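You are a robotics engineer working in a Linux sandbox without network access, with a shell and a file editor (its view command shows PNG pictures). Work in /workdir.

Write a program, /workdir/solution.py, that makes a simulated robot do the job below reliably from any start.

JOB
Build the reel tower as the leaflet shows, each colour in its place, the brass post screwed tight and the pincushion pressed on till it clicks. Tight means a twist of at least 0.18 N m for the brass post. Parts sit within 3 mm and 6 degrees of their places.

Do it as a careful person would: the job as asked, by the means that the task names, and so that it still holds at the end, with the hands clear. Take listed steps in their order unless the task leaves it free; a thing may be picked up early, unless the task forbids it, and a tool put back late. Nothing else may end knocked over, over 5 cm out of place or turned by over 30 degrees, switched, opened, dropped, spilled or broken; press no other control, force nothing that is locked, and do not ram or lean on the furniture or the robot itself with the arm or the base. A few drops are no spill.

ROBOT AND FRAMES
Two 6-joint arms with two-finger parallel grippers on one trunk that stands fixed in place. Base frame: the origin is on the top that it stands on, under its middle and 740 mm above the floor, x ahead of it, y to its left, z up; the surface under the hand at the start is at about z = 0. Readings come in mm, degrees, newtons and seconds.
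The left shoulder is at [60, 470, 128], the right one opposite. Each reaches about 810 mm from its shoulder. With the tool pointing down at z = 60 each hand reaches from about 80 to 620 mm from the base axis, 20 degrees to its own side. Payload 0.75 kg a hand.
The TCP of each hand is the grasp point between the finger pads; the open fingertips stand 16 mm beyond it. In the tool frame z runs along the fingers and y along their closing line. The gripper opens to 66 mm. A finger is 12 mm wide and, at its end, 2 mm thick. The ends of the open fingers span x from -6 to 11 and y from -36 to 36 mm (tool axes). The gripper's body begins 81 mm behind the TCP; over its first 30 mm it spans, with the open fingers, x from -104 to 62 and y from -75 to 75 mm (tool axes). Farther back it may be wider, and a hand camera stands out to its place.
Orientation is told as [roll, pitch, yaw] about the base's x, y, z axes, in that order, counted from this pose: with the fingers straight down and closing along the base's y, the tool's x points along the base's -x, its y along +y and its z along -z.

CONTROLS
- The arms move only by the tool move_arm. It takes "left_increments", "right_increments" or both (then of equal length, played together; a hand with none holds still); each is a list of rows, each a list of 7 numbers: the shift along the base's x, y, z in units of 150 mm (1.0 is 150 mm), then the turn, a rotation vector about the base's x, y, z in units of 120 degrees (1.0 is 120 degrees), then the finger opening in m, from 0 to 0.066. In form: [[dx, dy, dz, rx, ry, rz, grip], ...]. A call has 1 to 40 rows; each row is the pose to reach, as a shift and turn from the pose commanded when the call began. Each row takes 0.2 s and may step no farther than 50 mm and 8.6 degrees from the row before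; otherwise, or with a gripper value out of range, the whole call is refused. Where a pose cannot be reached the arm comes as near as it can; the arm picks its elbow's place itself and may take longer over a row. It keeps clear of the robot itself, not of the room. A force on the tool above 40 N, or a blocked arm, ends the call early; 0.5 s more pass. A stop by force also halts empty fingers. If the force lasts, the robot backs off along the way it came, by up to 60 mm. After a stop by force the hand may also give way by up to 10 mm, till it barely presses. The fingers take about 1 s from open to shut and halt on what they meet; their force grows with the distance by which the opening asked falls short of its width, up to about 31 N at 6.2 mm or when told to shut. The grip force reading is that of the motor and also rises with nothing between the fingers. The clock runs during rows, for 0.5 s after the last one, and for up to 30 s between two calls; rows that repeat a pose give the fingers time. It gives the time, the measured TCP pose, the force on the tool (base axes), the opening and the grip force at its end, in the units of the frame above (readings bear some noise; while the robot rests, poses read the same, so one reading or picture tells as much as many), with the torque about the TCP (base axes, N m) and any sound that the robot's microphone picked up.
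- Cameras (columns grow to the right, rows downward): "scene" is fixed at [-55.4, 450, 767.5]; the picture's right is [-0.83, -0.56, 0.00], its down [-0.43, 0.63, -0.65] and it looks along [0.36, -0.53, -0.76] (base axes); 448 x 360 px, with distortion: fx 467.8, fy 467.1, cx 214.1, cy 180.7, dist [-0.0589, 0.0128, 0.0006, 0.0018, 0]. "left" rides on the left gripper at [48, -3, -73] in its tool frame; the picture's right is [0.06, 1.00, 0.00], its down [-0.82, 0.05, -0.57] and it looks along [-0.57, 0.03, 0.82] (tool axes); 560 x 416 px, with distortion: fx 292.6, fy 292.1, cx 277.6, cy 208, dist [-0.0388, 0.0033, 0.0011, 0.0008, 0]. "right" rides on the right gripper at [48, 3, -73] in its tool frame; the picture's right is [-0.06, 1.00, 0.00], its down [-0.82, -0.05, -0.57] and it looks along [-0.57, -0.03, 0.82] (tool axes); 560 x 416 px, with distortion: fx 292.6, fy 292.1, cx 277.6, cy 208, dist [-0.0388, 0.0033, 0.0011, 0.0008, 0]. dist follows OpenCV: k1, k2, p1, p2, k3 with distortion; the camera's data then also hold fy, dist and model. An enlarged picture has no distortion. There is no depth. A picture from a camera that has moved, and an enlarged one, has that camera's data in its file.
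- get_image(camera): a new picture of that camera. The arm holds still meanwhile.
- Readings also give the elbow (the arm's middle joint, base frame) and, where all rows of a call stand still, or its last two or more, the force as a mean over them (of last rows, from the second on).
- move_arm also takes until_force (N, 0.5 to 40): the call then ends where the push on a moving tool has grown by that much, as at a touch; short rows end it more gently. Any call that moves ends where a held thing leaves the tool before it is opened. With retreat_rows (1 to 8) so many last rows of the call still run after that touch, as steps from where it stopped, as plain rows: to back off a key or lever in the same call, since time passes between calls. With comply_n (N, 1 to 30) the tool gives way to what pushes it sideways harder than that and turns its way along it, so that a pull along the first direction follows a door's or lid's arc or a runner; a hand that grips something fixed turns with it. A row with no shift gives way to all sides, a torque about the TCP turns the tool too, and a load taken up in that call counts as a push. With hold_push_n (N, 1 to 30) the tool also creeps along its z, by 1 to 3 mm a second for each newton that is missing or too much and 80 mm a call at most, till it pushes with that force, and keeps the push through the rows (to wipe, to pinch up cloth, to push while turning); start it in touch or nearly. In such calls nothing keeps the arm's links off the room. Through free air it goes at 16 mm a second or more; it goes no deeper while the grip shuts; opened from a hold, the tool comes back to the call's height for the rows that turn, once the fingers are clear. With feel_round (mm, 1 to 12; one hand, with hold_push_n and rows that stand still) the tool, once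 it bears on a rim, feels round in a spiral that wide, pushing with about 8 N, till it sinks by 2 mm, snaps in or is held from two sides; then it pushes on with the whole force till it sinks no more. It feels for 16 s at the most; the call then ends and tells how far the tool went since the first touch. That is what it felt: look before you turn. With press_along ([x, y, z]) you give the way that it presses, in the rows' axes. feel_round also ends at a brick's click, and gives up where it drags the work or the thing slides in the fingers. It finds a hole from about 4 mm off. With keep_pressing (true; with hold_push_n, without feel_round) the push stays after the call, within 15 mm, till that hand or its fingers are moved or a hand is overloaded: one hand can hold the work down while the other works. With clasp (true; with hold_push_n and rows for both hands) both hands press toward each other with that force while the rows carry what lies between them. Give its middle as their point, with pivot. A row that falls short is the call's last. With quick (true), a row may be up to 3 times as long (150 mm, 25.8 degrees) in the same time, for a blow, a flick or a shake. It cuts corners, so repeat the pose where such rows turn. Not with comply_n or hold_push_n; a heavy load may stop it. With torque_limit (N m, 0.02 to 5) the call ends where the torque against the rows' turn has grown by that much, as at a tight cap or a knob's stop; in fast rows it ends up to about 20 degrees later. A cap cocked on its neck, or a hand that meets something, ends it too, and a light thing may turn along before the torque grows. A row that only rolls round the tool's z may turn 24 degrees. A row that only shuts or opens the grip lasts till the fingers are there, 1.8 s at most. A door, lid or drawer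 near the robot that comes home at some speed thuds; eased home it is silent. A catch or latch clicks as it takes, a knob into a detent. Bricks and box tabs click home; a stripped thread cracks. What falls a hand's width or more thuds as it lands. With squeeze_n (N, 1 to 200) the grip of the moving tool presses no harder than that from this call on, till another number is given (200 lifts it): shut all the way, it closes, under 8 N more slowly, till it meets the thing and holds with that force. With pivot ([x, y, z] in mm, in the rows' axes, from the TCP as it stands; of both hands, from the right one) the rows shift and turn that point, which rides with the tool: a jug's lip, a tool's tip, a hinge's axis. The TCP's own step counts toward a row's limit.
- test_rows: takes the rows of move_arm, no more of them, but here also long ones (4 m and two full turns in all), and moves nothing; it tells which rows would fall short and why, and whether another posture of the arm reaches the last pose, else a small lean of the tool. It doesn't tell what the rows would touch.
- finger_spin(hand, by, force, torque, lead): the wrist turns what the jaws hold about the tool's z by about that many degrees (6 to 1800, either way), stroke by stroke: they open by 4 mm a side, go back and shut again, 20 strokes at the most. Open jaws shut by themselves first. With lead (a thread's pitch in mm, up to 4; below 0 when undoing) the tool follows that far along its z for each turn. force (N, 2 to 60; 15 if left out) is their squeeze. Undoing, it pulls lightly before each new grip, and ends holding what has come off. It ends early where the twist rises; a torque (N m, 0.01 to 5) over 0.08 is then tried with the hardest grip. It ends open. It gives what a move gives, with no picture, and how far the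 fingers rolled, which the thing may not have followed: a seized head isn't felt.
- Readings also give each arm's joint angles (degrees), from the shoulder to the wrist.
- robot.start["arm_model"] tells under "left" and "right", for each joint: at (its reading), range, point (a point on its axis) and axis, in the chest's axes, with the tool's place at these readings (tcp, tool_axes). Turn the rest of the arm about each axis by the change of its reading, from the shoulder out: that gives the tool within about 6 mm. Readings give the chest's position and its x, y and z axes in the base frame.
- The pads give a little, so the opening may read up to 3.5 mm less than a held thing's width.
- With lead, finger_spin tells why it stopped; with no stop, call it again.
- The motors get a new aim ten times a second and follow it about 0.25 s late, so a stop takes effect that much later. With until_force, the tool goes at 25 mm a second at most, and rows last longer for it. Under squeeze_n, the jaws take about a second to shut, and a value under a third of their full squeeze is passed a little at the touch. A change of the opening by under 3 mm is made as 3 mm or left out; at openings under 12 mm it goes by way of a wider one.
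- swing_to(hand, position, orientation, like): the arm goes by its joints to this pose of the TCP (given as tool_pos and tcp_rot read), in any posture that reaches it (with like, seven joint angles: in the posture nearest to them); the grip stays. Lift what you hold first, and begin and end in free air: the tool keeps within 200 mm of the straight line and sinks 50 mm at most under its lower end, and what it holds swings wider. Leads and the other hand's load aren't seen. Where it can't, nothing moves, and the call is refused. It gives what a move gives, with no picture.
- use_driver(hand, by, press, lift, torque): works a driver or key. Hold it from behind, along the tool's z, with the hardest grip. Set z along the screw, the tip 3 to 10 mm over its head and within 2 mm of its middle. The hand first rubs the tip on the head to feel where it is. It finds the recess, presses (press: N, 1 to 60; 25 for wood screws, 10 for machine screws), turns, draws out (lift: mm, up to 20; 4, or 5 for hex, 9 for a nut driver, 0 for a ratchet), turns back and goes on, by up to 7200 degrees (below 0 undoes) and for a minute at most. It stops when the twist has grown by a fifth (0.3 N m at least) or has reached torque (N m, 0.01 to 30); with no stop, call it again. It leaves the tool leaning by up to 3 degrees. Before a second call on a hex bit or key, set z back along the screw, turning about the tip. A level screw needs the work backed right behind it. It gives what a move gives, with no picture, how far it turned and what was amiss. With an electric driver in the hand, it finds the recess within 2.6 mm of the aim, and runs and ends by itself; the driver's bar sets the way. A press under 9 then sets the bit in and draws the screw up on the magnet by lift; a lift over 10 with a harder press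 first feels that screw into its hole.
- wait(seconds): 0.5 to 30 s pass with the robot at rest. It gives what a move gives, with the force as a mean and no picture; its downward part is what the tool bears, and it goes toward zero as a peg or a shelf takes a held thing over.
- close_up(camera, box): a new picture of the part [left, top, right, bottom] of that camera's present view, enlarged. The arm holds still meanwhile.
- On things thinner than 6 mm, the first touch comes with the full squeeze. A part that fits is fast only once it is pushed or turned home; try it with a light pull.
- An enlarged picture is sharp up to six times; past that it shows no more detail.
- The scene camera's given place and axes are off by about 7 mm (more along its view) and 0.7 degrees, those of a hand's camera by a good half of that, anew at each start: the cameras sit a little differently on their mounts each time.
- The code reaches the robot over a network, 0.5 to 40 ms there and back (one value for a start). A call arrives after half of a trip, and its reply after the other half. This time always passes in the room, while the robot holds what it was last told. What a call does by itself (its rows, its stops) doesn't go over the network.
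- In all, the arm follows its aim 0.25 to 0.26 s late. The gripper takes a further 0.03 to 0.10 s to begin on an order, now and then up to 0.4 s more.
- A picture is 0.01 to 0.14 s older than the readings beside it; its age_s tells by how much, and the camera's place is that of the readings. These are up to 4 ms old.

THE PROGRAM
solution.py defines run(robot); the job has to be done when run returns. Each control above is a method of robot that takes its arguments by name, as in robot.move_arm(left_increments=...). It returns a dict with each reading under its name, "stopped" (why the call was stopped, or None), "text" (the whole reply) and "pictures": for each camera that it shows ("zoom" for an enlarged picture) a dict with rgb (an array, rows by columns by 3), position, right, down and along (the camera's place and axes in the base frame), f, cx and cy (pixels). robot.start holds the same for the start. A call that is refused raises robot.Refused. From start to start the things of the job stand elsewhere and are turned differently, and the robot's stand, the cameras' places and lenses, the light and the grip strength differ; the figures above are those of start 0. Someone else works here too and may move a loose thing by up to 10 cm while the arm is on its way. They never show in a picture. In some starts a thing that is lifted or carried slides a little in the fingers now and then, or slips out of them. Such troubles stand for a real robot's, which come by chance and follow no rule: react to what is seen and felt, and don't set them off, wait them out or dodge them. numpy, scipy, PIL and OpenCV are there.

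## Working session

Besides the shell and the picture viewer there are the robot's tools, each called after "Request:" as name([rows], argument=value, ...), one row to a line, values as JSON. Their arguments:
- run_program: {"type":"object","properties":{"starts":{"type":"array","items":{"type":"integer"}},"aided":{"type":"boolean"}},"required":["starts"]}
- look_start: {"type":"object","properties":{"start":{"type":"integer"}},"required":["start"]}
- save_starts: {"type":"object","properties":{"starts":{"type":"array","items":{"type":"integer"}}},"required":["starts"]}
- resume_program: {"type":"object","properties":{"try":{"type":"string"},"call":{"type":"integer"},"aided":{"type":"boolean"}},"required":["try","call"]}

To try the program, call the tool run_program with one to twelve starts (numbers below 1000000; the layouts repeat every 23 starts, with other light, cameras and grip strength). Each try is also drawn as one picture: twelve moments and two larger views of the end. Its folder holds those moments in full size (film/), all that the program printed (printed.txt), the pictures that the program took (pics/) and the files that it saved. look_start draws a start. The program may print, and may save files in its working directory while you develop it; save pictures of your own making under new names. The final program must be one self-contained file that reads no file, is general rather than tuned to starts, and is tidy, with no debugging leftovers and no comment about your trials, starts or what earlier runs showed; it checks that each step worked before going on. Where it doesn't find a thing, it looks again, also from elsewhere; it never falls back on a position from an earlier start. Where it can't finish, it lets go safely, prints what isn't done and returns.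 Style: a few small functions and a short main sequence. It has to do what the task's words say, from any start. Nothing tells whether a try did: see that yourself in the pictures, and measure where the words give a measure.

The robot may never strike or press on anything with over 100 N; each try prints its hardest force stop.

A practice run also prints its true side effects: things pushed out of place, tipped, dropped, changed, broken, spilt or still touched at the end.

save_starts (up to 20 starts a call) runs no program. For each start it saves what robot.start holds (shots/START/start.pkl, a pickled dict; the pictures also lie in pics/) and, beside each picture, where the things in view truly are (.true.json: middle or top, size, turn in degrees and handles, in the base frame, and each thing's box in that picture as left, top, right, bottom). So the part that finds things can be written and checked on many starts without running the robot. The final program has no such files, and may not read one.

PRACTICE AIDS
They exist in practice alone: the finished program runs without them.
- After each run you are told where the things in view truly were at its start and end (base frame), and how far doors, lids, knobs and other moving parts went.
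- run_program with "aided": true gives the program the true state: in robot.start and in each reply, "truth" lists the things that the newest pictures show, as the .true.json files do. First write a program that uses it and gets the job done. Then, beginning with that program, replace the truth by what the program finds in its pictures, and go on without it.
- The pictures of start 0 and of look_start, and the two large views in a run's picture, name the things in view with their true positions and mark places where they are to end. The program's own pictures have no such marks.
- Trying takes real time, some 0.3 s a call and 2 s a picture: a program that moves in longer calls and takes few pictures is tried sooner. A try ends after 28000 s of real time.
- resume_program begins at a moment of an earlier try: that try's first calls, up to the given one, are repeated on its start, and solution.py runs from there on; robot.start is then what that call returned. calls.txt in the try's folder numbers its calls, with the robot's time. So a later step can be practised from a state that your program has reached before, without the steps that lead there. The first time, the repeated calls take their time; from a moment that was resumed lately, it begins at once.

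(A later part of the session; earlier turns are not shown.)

```bash
cd /workdir && cat src/d_arm.py src/e_bench.py
```

```text
# ------------------------------------------------------------------ arms

UPPER_ARM, FOREARM, HAND = np.array([60., 0, 300]), 300., 200.
JOINT_LOW = np.array([-100, -95, 14, -168, 12, -168])
JOINT_HIGH = np.array([120, 66, 170, 168, 122, 168])
PARKED = np.array([0., -20, 80, 0, 110, 0])
WIDE_OPEN = 66.


class Arm:
    """One arm: its kinematics, the errors of its readings and camera, and its moves."""

    def __init__(self, robot, side):
        self.robot, self.side, self.sign = robot, side, 1 if side == "right" else -1
        start = robot.start
        self.shoulder = np.add(start["arm_model"][side]["point"][1], start["chest position"])
        self.errors = np.zeros(15)  # joint offsets, camera mount shift and turn, shoulder shift
        self.drift = np.eye(4)      # what is left of them at the present posture
        self.sightings = []
        # How each joint gives, in degrees: sag for each N m of load, friction, friction for each N m
        self.give = np.array([[0, .14, .1, .55, .4, 0], [.15, .1, .42, .22, .28, .2], [0, .1, 0, 0, 0, 0]]).T
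        self.doubt = np.eye(3) * (.4 * self.give[:, None] + .01) ** 2
        self.lens, self.grey = start["pictures"][side], None
        self.opening = WIDE_OPEN
        self.take_readings(start, np.array(start[side + "_joint angles"])[[0, 1, 3, 4, 5, 6]])
        camera = inverse(self.read_pose) @ self.given_camera(start["pictures"][side])
        self.given_mount = pose([47.7, 2.9 * self.sign, -72.6], camera[:3, :3])
        self.offsets = [self.read_pose[:3, :3] @ (camera - self.given_mount)[:3, 3]]
        self.aim = None
        self.held, self.in_hand = None, None

    # Kinematics

    def chain(self, joints):
        """The tool's pose, and each joint's axis and place, for true joint angles."""
        rotation, place, axes_, places = np.eye(3), self.shoulder, [], []
        links = [(self.sign * Z, 0 * X), (Y, UPPER_ARM), (Y, FOREARM * X),
                 (self.sign * X, 0 * X), (Y, 0 * X), (self.sign * X, HAND * X)]
        for (axis, link), angle in zip(links, joints - np.array([0, 0, 90, 0, 0, 0])):
            axes_.append(rotation @ axis)
            places.append(place)
            rotation = rotation @ cv2.Rodrigues(axis * np.radians(angle))[0]
            place = place + rotation @ link
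        return pose(place, rotation[:, ::-1] * [-1, 1, 1]), np.array(axes_), np.array(places)

    def unchain(self, tool):
        """Joint angles that give this pose, elbow up, or None."""
        wrist = tool[:3, 3] - HAND * tool[:3, 2] - self.shoulder
        span, upper = length(wrist), length(UPPER_ARM)
        if not 60 < span < upper + FOREARM - .1:
            return None
        at_shoulder = np.degrees(np.arccos((span ** 2 + upper ** 2 - FOREARM ** 2) / (2 * span * upper)))
        at_elbow = np.degrees(np.arccos((upper ** 2 + FOREARM ** 2 - span ** 2) / (2 * upper * FOREARM)))
        crank = angle_between(UPPER_ARM, Z)
        lift, bend = angle_between(wrist, Z) - at_shoulder - crank, 180 + crank - at_elbow
        forearm = turn(bearing(wrist) * Z) @ turn((lift + bend - 90) * Y)
        rest = forearm.T @ (tool[:3, 2::-1] * [1, 1, -1])
        twist, roll = np.degrees(np.arctan2([rest[1, 0], rest[0, 1]], [-rest[2, 0], rest[0, 2]]))
        return np.array([self.sign * bearing(wrist), lift, bend,
                         self.sign * twist, angle_between(rest[:, 0], X), self.sign * roll])

    def tool_at(self, joints, errors=None):
        """The true pose of the tool at these readings of the joints."""
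        errors = self.errors if errors is None else errors
        return self.drift @ shifted(self.chain(joints + errors[:6])[0], errors[12:])

    def joints_for(self, tool):
        """The readings at which the tool truly has this pose, or None where it is out of reach."""
        joints = self.unchain(shifted(inverse(self.drift) @ tool, -self.errors[12:]))
        if joints is not None:
            joints = joints - self.errors[:6]
            return joints if ((joints > JOINT_LOW) & (joints < JOINT_HIGH)).all() else None

    def mount(self, errors=None):
        return nudged(self.given_mount, (self.errors if errors is None else errors)[6:12])

    @property
    def tool(self):
        return self.tool_at(self.joints)

    @property
    def parked(self):
        return abs(self.joints - PARKED).max() < 5

    def causes(self, joints, direction, push=0):
        """What makes each joint give, when it moves in this direction and the tool pushes down so hard."""
        tool, axes_, places = self.chain(joints)
        weights = [(7.8, places[1:3].mean(0), 1), (6.9, places[2:4].mean(0), 2), (8.8, moved(tool, [-10, 0, -110]), 5),
                   ((self.held.kind.weight if self.held else 0) - push, moved(tool, 10 * Z), 5)]
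        load = sum(np.einsum("ij,ij->i", np.cross(middle - places, -Z), axes_) * (np.arange(6) <= last) * weight
                   for weight, middle, last in weights) / 1000
        return np.c_[load, -direction, -direction * abs(load)]

    def aim_for(self, joints, direction=np.zeros(6), push=0):
        return self.chain(joints - (self.causes(joints, direction, push) * self.give).sum(1))[0]

    def learn_give(self, joints, direction):
        """Learns from how far a free move has ended off these joint readings."""
        for k, causes in enumerate(self.causes(joints, direction)):
            if abs(direction[k]) > .99 and abs(self.joints[k] - joints[k]) < 1.5:
                gain = self.doubt[k] @ causes / (causes @ self.doubt[k] @ causes + .3 ** 2)
                self.give[k] += gain * (self.joints[k] - joints[k])
                self.doubt[k] -= np.outer(gain, causes @ self.doubt[k])

    # Readings and pictures

    def take_readings(self, reply, near):
        """Keeps a reply, and works out the joint angles more finely than they are told."""
        self.reply = reply
        self.width = reply[self.side + "_grip_width"]
        angles = Rotation.from_euler("xyz", reply[self.side + "_tcp_rot"], degrees=True)
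        self.take_pose(pose(reply[self.side + "_tool_pos"], angles.as_matrix() @ TOOL_DOWN), near)

    def take_pose(self, read_pose, near):
        self.read_pose, joints = read_pose, self.unchain(read_pose)
        self.joints = joints if joints is not None and abs(joints - near).max() < 2 else near

    def call(self, control, **arguments):
        reply = getattr(self.robot, control)(**arguments)
        self.take_readings(reply, np.array(reply[self.side + "_joint angles"])[[0, 1, 3, 4, 5, 6]])
        return reply

    @staticmethod
    def given_camera(picture):
        rotation = Rotation.from_matrix(np.column_stack([picture[k] for k in ("right", "down", "along")]))
        return pose(picture["position"], rotation.as_matrix())

    def box_around(self, points):
        """The part of the picture that holds these points, or None if that is most of it."""
        view = View(self.lens, self.tool @ self.mount())
        pixels = view.project(points).clip(0, view.size - 1)
        half = view.size / 2 * np.clip(((np.ptp(pixels, axis=0) + 16) / view.size).max(), 1 / 6, 1)
        middle = ((pixels.min(0) + pixels.max(0)) / 2).clip(half, view.size - half)
        return np.r_[middle - half, middle + half].round().astype(int).tolist() if half[0] < .45 * view.size[0] else None

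    def look(self, points=None):
        """A picture of the hand's camera: the whole view, or an enlarged part that holds these points."""
        box = None if points is None else self.box_around(points)
        reply = self.robot.close_up(camera=self.side, box=box) if box else self.robot.get_image(camera=self.side)
        return self.view_of(reply["pictures"]["zoom" if box else self.side])

    def view_of(self, picture):
        """A picture tells the tool's pose more finely than a reply does, but for a steady offset."""
        told = self.given_camera(picture) @ inverse(self.given_mount)
        self.offsets.append(told[:3, 3] - self.reply[self.side + "_tool_pos"])
        self.take_pose(shifted(told, -np.median(self.offsets, 0)), self.joints)
        return View(picture, self.tool @ self.mount(), [(fingers(self.width, 1.5), self.tool)], self.grey)

    def misfits(self, errors, foot):
        """How badly these errors of the arm and this pose of the foot explain its sightings."""
        mount = self.mount(errors)
        gaps = [difference(foot, self.tool_at(joints, errors) @ mount @ seen) / [.4, .4, .4, .12, .12, .12]
                for joints, seen in self.sightings]
        return np.r_[np.ravel(gaps), errors / [1, .7, .7, 3, 3, 3, 4, 4, 6, .4, .4, .4, 3, 3, 1]]

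    # Moves

    def restate_aim(self):
        """Gives the arm a known aim where it stands, as rows count from the last aim."""
        self.aim = self.aim_for(self.joints)
        angles = Rotation.from_matrix(self.aim[:3, :3] @ TOOL_DOWN).as_euler("xyz", degrees=True)
        self.call("swing_to", hand=self.side, position=self.aim[:3, 3].tolist(), orientation=angles.tolist(),
                  like=self.reply[self.side + "_joint angles"])

    def send(self, changes, **options):
        """One call of rows, each a change from the present aim."""
        rows = [[*(change[:3] / 150), *(change[3:] / 120), self.opening / 1000] for change in changes]
        reply = self.call("move_arm", **{self.side + "_increments": rows}, **options)
        self.aim = None if reply["stopped"] or self.aim is None else nudged(self.aim, changes[-1])
        return reply

    def follow(self, path, push=None):
        """Goes through joint readings, aiming off for sag and friction; `push` (N) is for moves that touch."""
        if self.aim is None:
            self.restate_aim()
        aims, last = [self.aim], self.joints
        for joints in path:
            direction, last = np.tanh((joints - last) / .05), joints
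            change = difference(aims[-1], self.aim_for(joints, direction, push or 0))
            count = int(max(length(change[:3]) / 45, length(change[3:]) / 8.2)) + 1
            aims += [nudged(aims[-1], change * k / count) for k in range(1, count + 1)]
        for first in range(1, len(aims), 20):
            reply = self.send([difference(self.aim, aim) for aim in aims[first:first + 20]])
            if reply["stopped"]:
                raise Trouble(f"the {self.side} arm was stopped: {reply['stopped']}")
        if push is None:
            self.learn_give(last, direction)
        note("follow", self, last, direction, push)  # dev

    def joint_path(self, start, end):
        change = difference(self.chain(start)[0], self.chain(end)[0])
        count = int(np.ceil(max(length(change[:3]) / 34, length(change[3:]) / 6.5, abs(end - start).max() / 6.5) - .001))
        return [start + (end - start) * k / count for k in range(1, count + 1)]

    def line_path(self, start, end, step=15):
        """Joint readings along a straight line of the tool, or None where it leaves the reach."""
        change = difference(start, end)
        count = int(max(length(change[:3]) / step, length(change[3:]) / 5)) + 1
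        path = [self.joints_for(nudged(start, change * k / count)) for k in range(1, count + 1)]
        if all(joints is not None for joints in path) and abs(np.diff(path, axis=0)).max(initial=0) < 40:
            return path

    def glide(self, tool, step=12, within=None, push=None):
        """Takes the tool straight to a pose, and corrects till it is within so many millimetres."""
        path = self.line_path(self.tool, tool, step)
        if path is None:
            raise Trouble(f"the {self.side} hand cannot reach there")
        self.follow(path, push)
        for _ in range(4 if within else 0):
            if length(self.tool[:3, 3] - tool[:3, 3]) > within:
                self.follow(path[-1:], push)

    def levers(self, point):
        """How a point that rides with the tool moves for a degree of each joint."""
        _, axes_, places = self.chain(self.joints + self.errors[:6])
        return np.cross(np.radians(axes_), point - places)

    def line_up(self, mouth, gap, within):
        """Brings the load's lower end to where lowering the shoulder alone takes it to the mouth.

        Only the wrist is used, as joints at rest are held exactly by their friction.
        """
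        for _ in range(10):
            tip = (self.tool @ self.in_hand)[:3, 3]
            levers = self.levers(tip)
            down = levers[1] / -levers[1, 2]
            slant = levers[3:5] + levers[3:5, 2:] * down
            miss = (mouth - tip - (tip - mouth)[2] * down)[:2]
            note("line_up", miss, (tip - mouth)[2])  # dev
            if length(miss) < within:
                break
            change = np.zeros(6)
            change[3:5] = np.linalg.solve(slant[:, :2].T, miss).clip(-1.5, 1.5)
            change[3:5] *= abs(change[3:5]) * length(slant, axis=1) > .5 * within
            height = (tip + change @ levers - mouth)[2]
            change[1] = (gap - height) / levers[1, 2] * (not .5 * gap < height < 2 * gap)
            self.follow([self.joints + change])

    def lower_shoulder(self, depth, push):
        """Lowers the tool by the shoulder alone."""
        change = np.eye(6)[1] * depth / -self.levers(self.tool[:3, 3])[1, 2]
        self.follow([self.joints + change * k / 3 for k in (1, 2, 3)], push)

    def relax(self):
        self.follow([self.joints], push=0)

    def grip(self, opening, **options):
        self.opening = float(np.clip(opening, 0, WIDE_OPEN))
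        return self.send([np.zeros(6)], **options)


# ------------------------------------------------------------------ planning

MAT_TOP = 9.
MAT = np.array([[-125, -390], [205, 390]])  # about the foot, which is fixed on it
# The plane in which the leaflet leans behind the mat
LEAFLET = np.array([(229 + .506 * height, across, height - 33) for height in range(0, 270, 12) for across in range(-300, 301, 12)])
TALLEST = 125.
APPROACH = 50.


class Bench:
    """Both arms and all that is known to stand on the table; plans moves that keep clear of it."""

    def __init__(self, robot):
        self.right, self.left = self.arms = [Arm(robot, side) for side in ("right", "left")]
        self.foot = Part("foot", FOOT, "wood")
        self.parts = [self.foot]
        self.surveyed = False

    def floor(self, points):
        """The height of the mat or the table under these points."""
        local = moved(inverse(self.foot.frame), points)[..., :2]
        return MAT_TOP * ((local > MAT[0]) & (local < MAT[1])).all(-1)

    def level(self, place):
        """The height of whatever a thing at this place would lie on."""
        tops = [(part, part.corners[:, 2].max()) for part in self.known() if part.kind.flat]
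        return max([self.floor(place)] + [top for part, top in tops if part.distance(np.array([*place[:2], top - 2])) < -1])

    def known(self, *left_out):
        return [part for part in self.parts if part.frame is not None and part not in left_out]

    def obstacles(self, *left_out):
        leaflet = moved(self.foot.frame, LEAFLET) if self.foot.frame is not None else np.full((1, 3), 9999.)
        return np.vstack([leaflet] + [moved(part.frame, part.kind.shape.skin) for part in self.known(*left_out)])

    def clearance(self, arm, joints, points, opening, loaded=False):
        """How near the hand, its load and the forearm come to these points; how near the hand comes to the floor."""
        tool, hand = arm.tool_at(joints), hand_shape(round(opening))
        elbow, wrist = arm.chain(joints)[2][2:4]
        high = points[points[:, 2] > min(elbow[2], wrist[2]) - 80] - elbow
        forearm = length(high - (high @ (wrist - elbow) / FOREARM ** 2).clip(0, 1)[:, None] * (wrist - elbow), axis=1) - 42
        gaps, lows = [forearm.min(initial=40)], []
        for shape, frame in [(hand, tool)] + ([(arm.held.kind.shape, tool @ arm.in_hand)] if loaded else []):
            corners = moved(frame, shape.corners)
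            near = points[((points > corners.min(0) - 30) & (points < corners.max(0) + 30)).all(1)]
            gaps.append(shape.distance(moved(inverse(frame), near)).min(initial=40))
            lows.append((corners[:, 2] - (self.floor(corners) if self.surveyed else TALLEST)).min())
        return min(gaps), min(lows)

    @staticmethod
    def awkwardness(joints):
        """A cost for postures near the joints' limits, a straight wrist or a stretched elbow."""
        room = np.minimum(joints - JOINT_LOW, JOINT_HIGH - joints)
        return abs(joints[3]) / 30 + abs(joints[5]) / 120 + (np.clip(1 - room / [10, 10, 25, 25, 20, 25], 0, 1) ** 2).sum() * 12

    def pose_cost(self, arm, tools, points, opening):
        """A cost for going through these poses of the tool; infinite where one is out of reach or bumps."""
        path = [arm.joints_for(tool) for tool in tools]
        if any(joints is None for joints in path) or abs(path[-1] - path[0]).max() > 50:
            return np.inf
        gap, low = np.min([self.clearance(arm, joints, points, opening) for joints in path], 0)
        if gap < 1.5 or low < 1:
            return np.inf
        return max(map(self.awkwardness, path)) + 40 * np.clip(1 - gap / 14, 0, 1) ** 2 + 10 * np.clip(1 - low / 6, 0, 1)

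    def best_grip(self, arm, part, goal, grips):
        """The cheapest way for this arm to take the part and put it at the goal: cost, grip, and the goal as turned."""
        kind, points, best = part.kind, self.obstacles(part), (np.inf, None, None)
        angles = np.arange(0, 360, kind.step)
        for grip in grips:
            base_cost = angle_between(grip[:3, 2], -Z) / 8 + 4 * (grip[2, 0] > .1)
            if base_cost > best[0]:
                continue
            takes, puts = np.full((2, len(angles)), np.inf)
            for index, angle in enumerate(angles):
                tool = spun(part.frame, angle) @ grip
                if abs(tool[2, 1]) < .25 and tool[2, 2] < -.4:
                    line = [shifted(tool, -back * tool[:3, 2]) for back in (0, APPROACH / 2, APPROACH)]
                    takes[index] = self.pose_cost(arm, line, points, kind.width + 20) + 20 * abs(tool[2, 1])
            for index, angle in enumerate(angles if takes.min() + base_cost < best[0] else []):
                tool = spun(goal, angle) @ grip
                puts[index] = self.pose_cost(arm, [tool, shifted(tool, 25 * Z), shifted(tool, 60 * Z)], points, kind.width + 12)
            turns = angles - angles[:, None]
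            costs = base_cost + takes[:, None] + puts + np.where(turns % kind.symmetry, np.inf, 0)
            take, put = np.unravel_index(costs.argmin(), costs.shape)
            if costs.min() < best[0]:
                best = costs.min(), spun(np.eye(4), angles[take]) @ grip, spun(goal, turns[take, put])
        return best

    def viewpoint(self, arm, point, distance, swing=0, tilt=-15, subject=None):
        """A cost, and a tool pose near this swing and tilt from which the free half of the picture shows a point."""
        from_point, options = pose(-moved(arm.mount(), distance * turn(17 * X) @ Z)), []
        for azimuth, lean in itertools.product(range(-180, 180, 30), range(-30, 61, 15)):
            tool = tilted(point, bearing(point - arm.shoulder) + azimuth, lean) @ from_point
            joints = arm.joints_for(tool)
            if joints is not None:
                options.append((abs(azimuth - swing) / 30 + abs(lean - tilt) / 8 + self.awkwardness(joints) / 2, tool, joints))
        points = self.obstacles(arm.held)
        for cost, tool, joints in sorted(options, key=lambda option: option[0]):
            eye = moved(tool, arm.mount()[:3, 3])
            hidden = any(part.kind.shape.hides(moved(inverse(part.frame), eye), moved(inverse(part.frame), [point + 3 * Z]))[0]
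                         for part in self.known(subject, arm.held))
            if not hidden and min(self.clearance(arm, joints, points, WIDE_OPEN)) > 22:
                return cost, tool
        return np.inf, None

    def look_at(self, point, distance, arms=None, outline=None, **wishes):
        """A picture of a point, by the arm that finds it easiest; None if none can."""
        options = [(*self.viewpoint(arm, point, distance, **wishes), arm) for arm in arms or self.arms]
        _, tool, arm = min(options, key=lambda option: option[0] + option[2].parked)
        if tool is not None:
            arm.opening = WIDE_OPEN
            self.travel(arm, tool)
            return arm.look(outline)

    def park(self, *arms):
        for arm in arms:
            if not arm.parked:
                arm.drift = np.eye(4)
                self.lift_over(arm, arm.tool_at(PARKED))

    @staticmethod
    def joints_above(arm, tool, height):
        """Joint readings with the tool raised to a height, and drawn in or out as far as the reach asks."""
        outward = heading(bearing(tool[:3, 3] - arm.shoulder))
        for shift in sorted(range(-200, 100, 15), key=abs):
            joints = arm.joints_for(shifted(tool, max(height - tool[2, 3], 0) * Z + shift * outward))
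            if joints is not None:
                return joints

    def travel(self, arm, tool):
        """Takes one hand to a pose in free air, with the other out of its way."""
        self.park(*(other for other in self.arms if other is not arm))
        if length(tool[:3, 3] - arm.tool[:3, 3]) > 100:
            arm.drift = np.eye(4)
        self.lift_over(arm, tool)

    def lift_over(self, arm, tool):
        """Takes the hand over everything in between to a pose."""
        start, end, points = arm.joints, arm.joints_for(tool), self.obstacles(arm.held)
        if end is None:
            raise Trouble(f"the {arm.side} hand cannot reach there")

        def gap(joints):
            return self.clearance(arm, joints, points, max(arm.width, arm.opening), arm.held is not None)

        needed, lowest = np.minimum(np.minimum(gap(start), gap(end)) - 3, [18, 130])
        far = length(tool[:2, 3] - arm.tool[:2, 3]) > 110
        routes = []
        for height in range(0, 420, 30):
            up, over = (self.joints_above(arm, ends, height) for ends in (arm.tool, tool))
            if up is None or over is None or 0 < height < min(arm.tool[2, 3], tool[2, 3]):
                continue
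            legs = [arm.joint_path(*leg) for leg in ((start, up), (up, over), (over, end))]
            legs[1] = legs[1] or [over]
            gaps = [np.reshape([gap(joints) for joints in leg], (-1, 2)) for leg in legs]
            slack = min(np.vstack(gaps)[:, 0].min() - needed, np.vstack(gaps)[:, 1].min() - lowest,
                        gaps[1][len(gaps[1]) // 4:len(gaps[1]) * 3 // 4 + 1, 1].min() - 70 * far)
            routes.append((slack, sum(legs, [])))
            if slack >= 0:
                break
        if not routes:
            raise Trouble(f"the {arm.side} hand finds no way there")
        arm.follow(max(routes, key=lambda route: route[0])[1])
```

```bash
cd /workdir && cat src/f_looking.py src/g_handling.py
```

```text
# ------------------------------------------------------------------ looking

TABLE = np.array([[90, -580], [520, 330]])


def on_table(points, margin=0):
    return ((points[..., :2] >= TABLE[0] - margin) & (points[..., :2] <= TABLE[1] + margin)).all(-1)


def foot_in(bench, view):
    """The pose at which a picture shows the foot, turned as its diamond tells, or None."""
    guesses = best_guesses(bench.foot, [Search(view, [])], lambda places: places[:, 0] > 0, lambda place: MAT_TOP, 5)
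    for frame in [part.frame for part in bench.known()] + [frame for _, frame, _ in guesses]:
        frame, _ = fit(FOOT.shape, frame, [view], [8, 8, 10, 4, 4, 4], (25, 10, 4))
        pixels = view.project(moved(frame, -69 * heading(np.arange(5) * 72.)))
        redness = tint_of(view.colours(pixels), view.grey)[:, 0]
        frame, support = fit(FOOT.shape, spun(frame, 72 * redness.argmin()), [view], [3, 3, 5, 2, 2, 2], (5, 2.5, 1.2))
        note("foot", view, frame, support, redness)  # dev
        if support > .8 and view.shows(pixels).all() and redness.min() < np.median(redness) - .3:
            return frame


def add_sighting(bench, arm, view):
    """Fits the foot's place and the errors of both arms to all sightings of the foot, this picture's too."""
    view.grey = arm.grey = grey_of([view]) if arm.grey is None else arm.grey
    seen = foot_in(bench, view)
    if seen is None:
        return
    arm.sightings.append((arm.joints, inverse(view.frame) @ seen))
    rough = seen if bench.foot.frame is None else bench.foot.frame

    def foot_at(values):
        return pose([values[30], values[31], MAT_TOP + 24], turn(values[32] * Z))

    def misfits(values):
        return np.r_[bench.right.misfits(values[:15], foot_at(values)), bench.left.misfits(values[15:30], foot_at(values))]

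    start = np.r_[bench.right.errors, bench.left.errors, rough[:2, 3], bearing(rough[:3, 0])]
    values = least_squares(misfits, start, loss="soft_l1" if len(arm.sightings) > 3 else "linear", max_nfev=6).x
    bench.right.errors, bench.left.errors, bench.foot.frame = values[:15], values[15:30], foot_at(values)
    note("calibrated", arm.side, values[30:], arm.errors, abs(misfits(values)).max())  # dev


def calibrate(bench):
    """Finds the tower's foot and has both hands look at it from several sides."""
    for place in [(300, -60), (300, -240), (300, 120), (170, -100), (430, -100)]:
        view = bench.look_at(np.array([*place, 40.]), 340, [bench.right])
        if view is not None:
            add_sighting(bench, bench.right, view)
        if bench.foot.frame is not None:
            break
    else:
        raise Trouble("the tower's foot is not to be seen")
    wishes = [(300, 0, 15), (270, -60, 15), (250, -90, -15), (250, 0, -30), (250, 90, -15), (270, 60, 15), (330, 0, 30)]
    for arm in bench.arms:
        for distance, swing, tilt in wishes:
            view = bench.look_at(bench.foot.frame[:3, 3], distance, [arm], moved(bench.foot.frame, ring(100, 0)) if arm.sightings else None,
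                                 swing=swing, tilt=tilt)
            if view is not None:
                add_sighting(bench, arm, view)
        if len(arm.sightings) < 2:
            raise Trouble(f"the {arm.side} hand cannot make out the tower's foot")


def sweep(bench, places):
    """Pictures that between them show each of these places on the table, and what may stand there."""
    views = []
    while len(places):
        near = length(places[:, None] - places, axis=2) < 140
        arm = min(bench.arms, key=lambda arm: arm.parked)
        target = places[np.argmax(near.sum(1) - length(places - arm.tool[:3, 3], axis=1) / 25)]
        view = bench.look_at(target + 50 * Z, 290)
        done = length(places - target, axis=1) < 30
        if view is not None:
            views.append(view)
            around = (places[:, None] + np.r_[ring(25, 0, count=4), [55 * Z]]).reshape(-1, 3)
            shown = view.shows(view.project(around)) & ~view.hidden(around) & (unit(view.eye - around)[:, 2] > .72)
            done |= shown.reshape(len(places), -1).all(1)
        places = places[~done]
    return views


def table_places(bench, margin=0):
    """A grid over the table, but for the trunk and the arms' bases."""
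    places = box_corners(*(np.arange(low + 20 - margin, high + margin, 48) for low, high in TABLE.T), [0])
    bases = np.array([[0, 0], *(arm.shoulder[:2] for arm in bench.arms)])
    return places[(length(places[:, None, :2] - bases, axis=2) > [70, 125, 125]).all(1)]


def tint_seen(view, part, frame, others=()):
    """The middling tint of a part's visible faces."""
    points = facing_points(view, part.kind.shape, frame)
    points = points[view.shows(view.project(points)) & ~view.hidden(points, others)]
    return np.median(tint_of(view.colours(view.project(points)), view.grey), 0) if len(points) > 5 else np.full(3, 9.)


def clashes(bench, part, frame):
    """Whether a part at this pose would be inside another."""
    points = moved(frame, part.kind.shape.skin[::3])
    return any((other.distance(points) < -2).mean() > .08 for other in bench.known(part))


def candidates(bench, part, searches, region, count):
    """Merits and poses at which these pictures may show a part."""
    others = [(other.kind.shape, other.frame) for other in bench.known(part)]
    for score, frame, view in best_guesses(part, searches, region, bench.level, count):
        ways = freedom(frame, pose(moved(frame, part.kind.middle)), [4, 4, 3, 4, 4, 6])
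        frame, support = fit(part.kind.shape, frame, [view], ways, (6, 2.5, 1), others)
        colour = likeness(tint_seen(view, part, frame, others), part.colour)
        merit = score ** .5 * support ** 2 * colour ** .5 * min(view.scale(frame[:3, 3]), 1) ** .5
        note("guess", part, view, frame, score, support, colour, merit)  # dev
        if merit > .16:
            yield merit, part, frame


def find(bench, parts, views, region):
    """Gives those of the parts a pose that the pictures show; where two want one place, the likelier gets it."""
    for count in (9, 30):
        missing = [part for part in parts if part.frame is None]
        searches = [Search(view, bench.known()) for view in views if missing]
        found = [one for part in missing for one in candidates(bench, part, searches, region, count)]
        for _, part, frame in sorted(found, key=lambda one: -one[0]):
            if part.frame is None and not clashes(bench, part, frame):
                part.frame = frame


# ------------------------------------------------------------------ handling

@dataclasses.dataclass
class Seat:
    """A place on the tower: `offset` is the part's pose on its `base`, into or onto which it goes by `depth`."""
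    base: Part
    offset: np.ndarray
    depth: float
    lead: float = 0  # how much higher still the part has to come in

    @property
    def frame(self):
        return self.base.frame @ self.offset


def refit(bench, part, views, spread, reaches=(4, 1.5), pivot=None):
    """Corrects a part's pose from pictures, and returns the share of its lines that they bear out."""
    others = [(other.kind.shape, other.frame) for other in bench.parts if other is not part and other.frame is not None]
    ways = freedom(part.frame, pose(part.frame[:3, 3]) if pivot is None else pivot, spread)
    before = part.frame  # dev
    part.frame, support = fit(part.kind.shape, part.frame, views, ways, reaches, others)
    note("refit", part, views, others, before, support)  # dev
    return support


def anchor(bench, arm, views):
    """Takes the arm's remaining error at this posture from how the foot appears."""
    foot, known = bench.foot, bench.foot.frame
    if refit(bench, foot, views[:1], [2.5, 2.5, 2, .3, .3, .4], (7, 2.5, 1), pose(arm.tool[:3, 3])) > .45:
        correction = known @ inverse(foot.frame)
        arm.drift = correction @ arm.drift
        for view in views:
            view.move(correction)
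    foot.frame = known


def look_at_load(bench, arm, views, reaches=(8, 3, 1.2)):
    """Measures how the load sits in the fingers."""
    arm.held.frame = arm.tool @ arm.in_hand
    support = refit(bench, arm.held, views, [2.5, .8, 2.5, 2.5, 4, 2], reaches, arm.tool)
    arm.in_hand = inverse(arm.tool) @ arm.held.frame
    return support


def turned_like(goal, part):
    """The goal, turned about its axis as far toward the part's present turn as the part's symmetry allows."""
    angle = bearing(turn(np.cross(part.frame[:3, 2], goal[:3, 2]) * 57.3) @ part.frame[:3, 0] @ goal[:3, :3])
    return spun(goal, angle if part.kind.symmetry < 120 else 120 * round(angle / 120))


def holding(arm):
    return abs(arm.width - arm.held.kind.width + 1.5) < 5 and arm.width > 2.5


def take(bench, arm, part, grip):
    """Looks at the part from close by, grips it and lifts it."""
    arm.opening = min(part.kind.width + 22, WIDE_OPEN)
    tool = part.frame @ grip
    bench.travel(arm, shifted(tool, -APPROACH * tool[:3, 2]))
    view = arm.look(part.middle + 1.3 * (part.corners - part.middle))
    if refit(bench, part, [view], [4, 4, 1.5, 1, 1, 3], (10, 3, 1.2), pose(part.middle)) < .5:
        raise Trouble(f"the {part.name} is not where it was")
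    arm.glide(part.frame @ grip, within=1.8)
    arm.grip(0)
    arm.held, arm.in_hand = part, inverse(arm.tool) @ part.frame
    note("say", arm, "gripped")  # dev
    if not holding(arm):
        raise Trouble(f"the fingers missed the {part.name}")
    arm.glide(shifted(arm.tool, 28 * Z), push=0)


def sighting_pose(bench, arm, tool, mouth):
    """A pose near this one from which the load does not hide the mouth."""
    points, back = bench.obstacles(arm.held), inverse(arm.in_hand)
    for shift in [0 * X] + [size * way for size in (10, 20, 30, 40) for way in heading(np.arange(0, 360, 45))]:
        near = shifted(tool, shift)
        eye, rim = arm.mount()[:3, 3], moved(inverse(near), mouth + ring(4, 0))
        hidden = arm.held.kind.shape.hides(moved(back, eye), moved(back, rim)) | fingers(arm.width).hides(eye, rim)
        joints = arm.joints_for(near)
        if hidden.mean() < .4 and joints is not None and bench.clearance(arm, joints, points, arm.width, True)[0] > 8:
            return near
    return tool


def enter(bench, arm, seat, goal):
    """Finds the mouth of the seat and starts the load into it; returns the goal as measured."""
    part, gap = arm.held, 4.
    for attempt in range(7):
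        mouth = shifted(goal, seat.depth * Z)
        above = shifted(mouth, (seat.lead + 13) * Z) @ inverse(arm.in_hand)
        bench.travel(arm, sighting_pose(bench, arm, above, mouth[:3, 3] + seat.lead * Z))
        part.frame = arm.tool @ arm.in_hand
        views = [arm.look(), arm.look(np.r_[part.corners, mouth[:3, 3] + ring(12, 0), mouth[:3, 3] + ring(12, seat.lead)])]
        anchor(bench, arm, views)
        if not holding(arm) or look_at_load(bench, arm, views[1:]) < .35:
            raise Trouble(f"the {part.name} is no longer seen in the fingers")
        refit(bench, seat.base, views, [.6, .6, .4, .8 * (seat.base is not bench.foot), .8 * (seat.base is not bench.foot), 1.5 * (seat.base is not bench.foot)], (3, 1.2))
        goal = turned_like(seat.frame, part)
        mouth = moved(goal, seat.depth * Z)
        hover = pose(mouth + gap * Z, goal[:3, :3]) @ inverse(arm.in_hand)
        if seat.lead:
            arm.glide(shifted(hover, seat.lead * Z), within=1.8)
        arm.glide(hover, within=3)
        arm.line_up(mouth, gap, .7)
        for depth, push in ((arm.tool @ arm.in_hand)[2, 3] - mouth[2] + 5, 0), (2, 8):
            arm.lower_shoulder(depth, push)
            sunk = mouth[2] - (arm.tool @ arm.in_hand)[2, 3]
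            note("say", arm, f"push {push} sunk {sunk:.1f} off {((arm.tool @ arm.in_hand)[:3, 3] - mouth).round(1)}")  # dev
            if sunk > 3.5 or seat.depth > 100:
                return goal
        note("look", arm, mouth + ring(25, 0), "miss")  # dev
        arm.glide(shifted(hover, seat.lead * Z + 4 * Z), push=0)
    raise Trouble(f"the {part.name} does not go in")


def push_home(arm, goal):
    for push in (0, 5, 10):
        arm.glide(shifted(goal, -Z) @ inverse(arm.in_hand), 7, push=push)
        left = (arm.tool @ arm.in_hand)[2, 3] - goal[2, 3]
        note("say", arm, f"home {push} left {left:.1f}")  # dev
        if left < 1.5:
            break


def let_go(arm):
    """Opens the fingers a little, without a push left in the arm, and draws the hand up."""
    arm.relax()
    arm.grip(arm.width + 14)
    arm.held = None
    arm.glide(shifted(arm.tool, 25 * Z), push=0)
```

```bash
cd /workdir && for f in common rec exp5 exp6 exp7 t2 sub util off; do echo "### $f"; cat dev/$f.py; done
```

```text
### common
np.set_printoptions(precision=2,suppress=True,linewidth=200)
SHOTS=[]
def draw(view,items,s=1,label='',others=()):
    im=cv2.resize(view.rgb.clip(0,255).astype('u1'),None,fx=s,fy=s,interpolation=cv2.INTER_CUBIC)
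    for k,(shape,frame) in enumerate(items):
        sc=EdgeScan(view,shape,frame,1,list(others)+items[:k]+items[k+1:])
        ok=(sc.strength*(abs(sc.place)*sc.step<max(.25*sc.scale,.8))).max(1)>.25 if len(sc.pixels) else []
        for p,k in zip(sc.pixels,ok): cv2.circle(im,tuple(((p*s+(s-1)/2)*16).round().astype(int).tolist()),18,(0,255,0) if k else (255,0,255),-1,cv2.LINE_AA,4)
    cv2.putText(im,label,(3,16),0,.55,(0,255,255),2)
    return im
def shot(view,items=(),label='',others=()):
    SHOTS.append(label);cv2.imwrite(f'v{len(SHOTS):03d}.jpg',draw(view,list(items),1,f'{len(SHOTS)} {label}',others)[...,::-1]);return len(SHOTS)
LOG=[];FOLLOWS=[]
def out(*a): LOG.append(' '.join(str(x) for x in a));open('dev.txt','a').write(LOG[-1]+'\n')
def note(what,*a):
    if what=='follow':
        arm,q,d,free=a;FOLLOWS.append((arm.side,q,d,free,arm.joints.copy(),arm.give.copy(),arm.robot.n))
    elif what=='line_up': out('    line',a[0],round(a[1],1))
    elif what=='refit':
        part,views,others,before,s=a
        out(f'   v{shot(views[-1],[(part.kind.shape,part.frame)],part.name,others)}',part.name,f'{s:.2f}',difference(before,part.frame).round(1))
    elif what=='foot': out(f'   v{shot(a[0],[(FOOT.shape,a[1])],"foot")} foot',round(a[2],2),a[1][:3,3],a[3])
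    elif what=='say': say(*a)
    elif what=='look': out('   v',shot(a[0].look(a[1]),[],a[2]))
    else: out(what,*a)
def checkpoint(B,extra=None):
    r=B.right.robot
    for a in B.arms: a.robot=None
    kinds={id(v):k for k,v in globals().items() if isinstance(v,Kind)}
    parts=[(p.name,kinds[id(p.kind)],p.frame) for p in B.parts]
    arms=[{**a.__dict__,'held':a.held and a.held.name} for a in B.arms]
    pickle.dump((parts,arms,B.mat,extra),open(f'ck{r.n}.pkl','wb'));out('checkpoint',r.n)
    for a in B.arms: a.robot=r
def restore(robot,path):
    parts,arms,mat,extra=pickle.load(open(path,'rb'));B=Bench.__new__(Bench);B.mat=mat
    B.parts=[Part(n,globals()[k],f) for n,k,f in parts];W={p.name:p for p in B.parts};B.arms=[]
    for d in arms:
        a=Arm.__new__(Arm);a.__dict__.update(d);a.robot=robot;a.held=W.get(a.held);B.arms.append(a)
    B.right,B.left=B.arms;B.foot=W['foot'];robot.n=int(path.split('ck')[-1][:-4])
    return B,W,extra
def say(arm,tag,r=None):
    r=r or arm.reply;s=arm.side
    out('  ',tag,'#',arm.robot.n,'t',r['clock'],'F',r[s+'_contact_force'],'w',r[s+'_grip_width'],r[s+'_finger_force'],r['stopped'] or '',{k:v for k,v in r.items() if not k.startswith(('left','right','chest')) and k not in('clock','text','pictures','stopped','truth')} or '')
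def run(robot):
    robot=Rec(robot)
    try: body(robot)
    finally: robot.save();pickle.dump(FOLLOWS,open('follows.pkl','wb'))
def resume(robot,path,n=None):
    B,W,_=restore(robot,path);robot.n=n or robot.n
    for a in B.arms:
        if a.side+'_tool_pos' in robot.start: a.take_readings(robot.start,np.array(robot.start[a.side+'_joint angles'])[[0,1,3,4,5,6]])
        a.aim=None
    return B,W
def pack(v): return dict(rgb=v.rgb.astype('u1'),f=v.focal[0],fy=v.focal[1],cx=v.middle[0],cy=v.middle[1],dist=v.distortion),v.frame,v.occluders[0][1],v.grey
### rec
import pickle, time as _time
class Rec:
    """development wrapper: logs every call"""
    def __init__(s,robot):
        s.r=robot; s.start=robot.start; s.Refused=robot.Refused; s.log=[]; s.n=0
        s.log.append(dict(n=0,name='start',args={},res=s._strip(robot.start)))
    def _strip(s,res):
        o={k:v for k,v in res.items() if k not in('pictures','text')}
        o['text']=res.get('text','')
        o['pictures']={c:{a:b for a,b in p.items() if a!='rgb'} for c,p in res.get('pictures',{}).items()}
        return o
    def __getattr__(s,name):
        f=getattr(s.r,name)
        def call(**kw):
            s.n+=1
            t=_time.time()
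            res=f(**kw)
            s.log.append(dict(n=s.n,name=name,args=kw,res=s._strip(res),dt=_time.time()-t))
            return res
        return call
    def save(s):
        pickle.dump(s.log,open('log.pkl','wb'))
### exp5
def fit_part(B,part,seat,arms=None,grips=None):
    plans=[(*B.best_grip(arm,part,seat.frame,grips or part.kind.grips),arm) for arm in arms or B.arms]
    c,grip,goal,arm=min(plans,key=lambda p:p[0])
    out('==',part.name,arm.side,round(c,1),None if grip is None else (round(angle_between(grip[:3,2],-Z)*np.sign(.01-grip[2,0])),arm.joints_for(part.frame@grip).round(),arm.joints_for(goal@grip).round()))
    for o in B.arms:
        if o is not arm and abs(o.joints-PARKED).max()>10: B.travel(o,o.tool_at(PARKED))
    take(B,arm,part,grip)
    goal=enter(B,arm,seat,goal);push_home(arm,goal);let_go(arm);part.frame=goal
    t=arm.tool;arm.glide(shifted(t,-25*t[:3,2]))
    refit(B,part,[arm.look(part.corners)],[1,1,3,1.5,1.5,3],(6,2,1));checkpoint(B)
def body(robot):
    B=Bench(robot);a,b=B.arms;W=start0(B)
    for arm in(a,b): arm.follow(arm.joint_path(arm.joints,PARKED))
    F=W['foot'].frame
    calib(a,F,[(-120,75,230),(-120,55,230),(-170,65,230),(-70,65,230),(180,85,260),(-90,85,200),(60,80,260)]);B.travel(a,a.tool_at(PARKED))
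    calib(b,F,[(110,45,230),(140,50,280),(80,50,280),(100,55,340),(125,45,220)])
    checkpoint(B)
    pegs={4:'peg3',3:'peg2',0:'peg7',2:'peg6',1:'peg1'}
    for h,n in pegs.items(): fit_part(B,W[n],Seat(B.foot,pose(FOOT_HOLES[h]-14*Z),14))
    for h,n in enumerate(['yellow','orange','red','blue','green']): fit_part(B,W[n],Seat(W[pegs[h]],pose(14*Z),48))
    fit_part(B,W['column'],Seat(B.foot,pose(-13*Z),13))
    fit_part(B,W['tier'],Seat(W['column'],pose(88*Z),13.5,13.5))
    for o in B.arms: B.travel(o,o.tool_at(PARKED))
### exp6
def body(robot):
    B,W=resume(robot,'/workdir/runs/015_start0/ck348.pkl',360);a,b=B.arms;post=W['post'];a.held=None;a.opening=45
    a.glide(shifted(a.tool,40*Z),push=0)
    tier=W['tier'];tier.frame=spun(tier.frame,-120*round(bearing(tier.frame[:3,0])/120));out(tier.frame)
    pegs={2:'peg0',0:'peg4',1:'peg5'}
    for h,n in pegs.items(): fit_part(B,W[n],Seat(tier,pose(TIER_HOLES[h]+3*Z),11))
    for h,n in enumerate(['pink','purple','white']): fit_part(B,W[n],Seat(W[pegs[h]],pose(11*Z),51))
    part=W['cushion'];seat=Seat(post,pose(52*Z),8)
    c,grip,goal=B.best_grip(a,part,seat.frame,CUSHION.grips);out(c,grip)
    park_others(B,a);take(B,a,part,grip)
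    goal=enter(B,a,Seat(post,pose(-140*Z),200),shifted(goal,-192*Z));goal=shifted(goal,192*Z);checkpoint(B)
    for push in (0,5,10,15,20,25,30):
        a.glide(shifted(goal,-Z)@inverse(a.in_hand),7,push=push)
        say(a,f'push {push} left {(a.tool@a.in_hand)[:3,3]-goal[:3,3]}')
        if 'click' in a.reply['text']: out(a.reply['text']);break
    let_go(a);part.frame=goal
    t=a.tool;a.glide(shifted(t,-25*t[:3,2]))
    refit(B,part,[a.look(part.corners)],[1,1,3,1.5,1.5,3],(6,2,1));checkpoint(B)
    park_others(B,None)
### exp7
def body(robot):
    B=Bench(robot)
    calibrate(B);out('t',B.right.reply['clock'],B.left.reply['clock'])
    V=sweep(B,table_places(B));out(len(V),'t',B.right.reply['clock'],B.left.reply['clock'])
    pickle.dump(([pack(v) for v in V],B.foot.frame,[a.errors for a in B.arms]),open('survey.pkl','wb'))
    a=B.right;a.opening=66
    B.travel(a,tilted([430,-200,230],0,10))
    v=a.look();shot(v)
    v=a.look(box_corners((535,600),(-290,-180),(0,90)));shot(v)
### t2
import sys,time; sys.path.insert(0,'dev')
from off import *
G=[]
def note(what,part,view,frame,score,support,colour,merit): G.append((part.name,view,frame,score,support,colour,merit))
import off; off.note=note
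def bench_of(F):
    B=Bench.__new__(Bench);B.foot=Part('foot',FOOT,'wood',F);B.parts=[B.foot];B.surveyed=True;return B
TI={}
for s in map(int,sys.argv[1:]):
    d=f'runs/019_start{s}';V,F=survey_of(d);B=bench_of(F);T=pickle.load(open(d+'/truth.pkl','rb'))
    t0=time.time();G.clear()
    P=[Part('rack',RACK,'walnut'),Part('block',BLOCK,'walnut'),Part('cushion',CUSHION,'velvet'),Part('post',POST,'brass')]+[Part(c,REEL,c) for c in 'red orange yellow green blue purple pink white'.split()]+[Part('tier',TIER,'wood'),Part('column',COLUMN,'wood')]
    ims=[];line=f'{s}:'
    B.parts+=P;region=lambda x:on_table(x,70)&(x[...,0]<F[0,3]+225)
    find(B,P[:2],V,region);B.parts+=[Part('peg',PEG,'walnut',P[0].frame@pose(h)) for h in RACK_HOLES];find(B,P[2:],V,region)
    for p in P:
        H=[g for g in G if g[0]==p.name]
        if p.frame is None: line+=f' {p.name} MISSING {np.round([g[3:] for g in H],2).tolist()}';continue
        g=[g for g in H if g[2] is p.frame][0]
        rival=max([h[6] for h in H if length(moved(h[2],p.kind.middle)-p.middle)>15],default=0)
        line+=f' {p.name[:3]} {g[6]:.2f}'+(f'/{rival:.2f}' if rival>.1 else '')
        im=draw(g[1],[(p.kind.shape,p.frame)],2);c=(g[1].project(p.middle)*2).astype(int)
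        ims.append(cv2.getRectSubPix(im,(125,125),tuple(map(float,c))) if p.kind.radius<40 else cv2.resize(cv2.getRectSubPix(im,(250,250),tuple(map(float,c))),(125,125),interpolation=cv2.INTER_AREA))
    print(line,round(time.time()-t0));sheet(ims,14,1,f'pics/s{s}.png')
pickle.dump(TI,open(f'/tmp/ti{sys.argv[1]}.pkl','wb'))
### sub
def sub(f,a,b,n=1):
    f='/workdir/'+f;s=open(f).read();assert a in s,(f,a);open(f,'w').write(s.replace(a,b) if n==0 else s.replace(a,b,n))
def between(f,a,b,new):
    f='/workdir/'+f;s=open(f).read();i=s.index(a);j=s.index(b,i) if b else len(s);open(f,'w').write(s[:i]+new+s[j:])
### util
import json,glob,pickle,numpy as np,cv2
from PIL import Image
np.set_printoptions(precision=2,suppress=True,linewidth=200)
def rundir(n): return sorted(glob.glob(f'/workdir/runs/{n}*'))[0]
def load(run,n,cam='*'):
    d=run if '/' in run else rundir(run)
    f=sorted(glob.glob(f'{d}/pics/{n:03d}_{cam}.png'))[0]
    p=json.load(open(f[:-4]+'.json'))
    p={k:(np.array(v) if isinstance(v,list) else v) for k,v in p.items()}
    p['rgb']=np.array(Image.open(f).convert('RGB'))
    return p
def rectify(pic,z,x0,x1,y0,y1,s):
    # top view, x up, y left
    xs=np.arange(x1,x0,-1/s);ys=np.arange(y1,y0,-1/s)
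    X,Y=np.meshgrid(xs,ys,indexing='ij')
    P=np.stack([X,Y,np.full_like(X,z)],-1)-pic['position']
    d=P@pic['along'];a=P@pic['right']/d;b=P@pic['down']/d
    if 'dist' in pic:
        k1,k2,p1,p2,k3=pic['dist'];r=a*a+b*b;g=1+k1*r+k2*r*r
        a,b=a*g+2*p1*a*b+p2*(r+2*a*a),b*g+p1*(r+2*b*b)+2*p2*a*b
    u=pic['cx']+pic['f']*a;v=pic['cy']+pic.get('fy',pic['f'])*b
    return cv2.remap(pic['rgb'],u.astype('f4'),v.astype('f4'),cv2.INTER_CUBIC)
def loadlog(run):
    d=run if '/' in run else rundir(run)
    log=pickle.load(open(d+'/log.pkl','rb'))
    fs=[f for f in sorted(glob.glob(d+'/pics/*.png'),key=lambda f:int(f.split('/')[-1].split('_')[0])) if not f.split('/')[-1].startswith('000')]
    k=0;state=log[0]['res']
    for l in log[1:]:
        if 'right_tool_pos' in l['res']: state=l['res']
        l['state']=state
        if l['name'] in('get_image','close_up'):
            l['file']=fs[k];k+=1
    return log
def picof(l):
    p=dict(list(l['res']['pictures'].values())[0]);p['rgb']=np.array(Image.open(l['file']).convert('RGB'));return p
def sheet(ims,cols=4,scale=1.,out='/workdir/pics/m1.png',labels=None):
    from PIL import ImageDraw
    ims=[Image.open(i).convert('RGB') if isinstance(i,str) else Image.fromarray(np.clip(i,0,255).astype('u1')) for i in ims]
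    ims=[i.resize((int(i.width*scale),int(i.height*scale)),Image.LANCZOS) for i in ims]
    w=max(i.width for i in ims);h=max(i.height for i in ims)
    M=Image.new('RGB',(w*cols,h*((len(ims)+cols-1)//cols)))
    for k,i in enumerate(ims):
        if labels: ImageDraw.Draw(i).text((3,3),str(labels[k]),fill=(0,255,0),font_size=14)
        M.paste(i,((k%cols)*w,(k//cols)*h))
    M.save(out)
def vs(run,ns,cols=4,scale=.75,out='/workdir/pics/m1.png'):
    d=run if '/' in run else rundir(run)
    sheet([f'{d}/v{n:03d}.jpg' for n in ns],cols,scale,out)
### off
"""offline helpers on top of src"""
import sys,glob,os; sys.path.insert(0,'/workdir/dev')
exec(''.join(open(f).read() for f in sorted(glob.glob('/workdir/src/[a-y]_*.py'))))
from util import *
def fake(log,d):
    class R: start=dict(log[0]['res'])
    R.start['pictures']={c:dict(p,rgb=np.array(Image.open(f'{d}/pics/000_{c}.png').convert('RGB'))) for c,p in R.start['pictures'].items()}
    return R
def viewof(arm,l):
    arm.take_readings(l['state'],np.array(l['state'][arm.side+'_joint angles'])[[0,1,3,4,5,6]])
    return arm.view_of(picof(l))
def draw(view,items,s=1):
    im=cv2.resize(view.rgb.clip(0,255).astype('u1'),None,fx=s,fy=s,interpolation=cv2.INTER_CUBIC)
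    for shape,frame in items:
        sc=EdgeScan(view,shape,frame,1)
        ok=(sc.strength*(abs(sc.place)*sc.step<max(.25*sc.scale,.8))).max(1)>.25 if len(sc.pixels) else []
        for p,k in zip(sc.pixels,ok): cv2.circle(im,tuple(((p*s+(s-1)/2)*16).round().astype(int).tolist()),18,(0,255,0) if k else (255,0,255),-1,cv2.LINE_AA,4)
    return im
def plane(view,O,U,V,ur,vr,s,grid=5):
    a,b=np.meshgrid(np.arange(*ur,1/s),np.arange(*vr,1/s)[::-1])
    im=view.colours(view.project(O+a[...,None]*U+b[...,None]*V)).clip(0,255).astype('u1');H,W=a.shape
    for u in range(int(np.ceil(ur[0]/grid))*grid,int(ur[1]),grid):
        for v in range(int(np.ceil(vr[0]/grid))*grid,int(vr[1]),grid):
            c=(int(round((u-ur[0])*s)),int(round(H-1-(v-vr[0])*s)))
            cv2.circle(im,c,2 if u%10==0 and v%10==0 else 1,(255,0,0) if u==0 or v==0 else (0,255,255),-1)
            if u==0 and v%10==0: cv2.putText(im,str(v),(0,c[1]+4),0,.45,(0,255,0))
    return im
def note(*a): pass
def survey_of(d):
    P,F,E=pickle.load(open(d+'/survey.pkl','rb'))
    return [View(p,fr,[(fingers(66,1.5),t)],g) for p,fr,t,g in P],F
```

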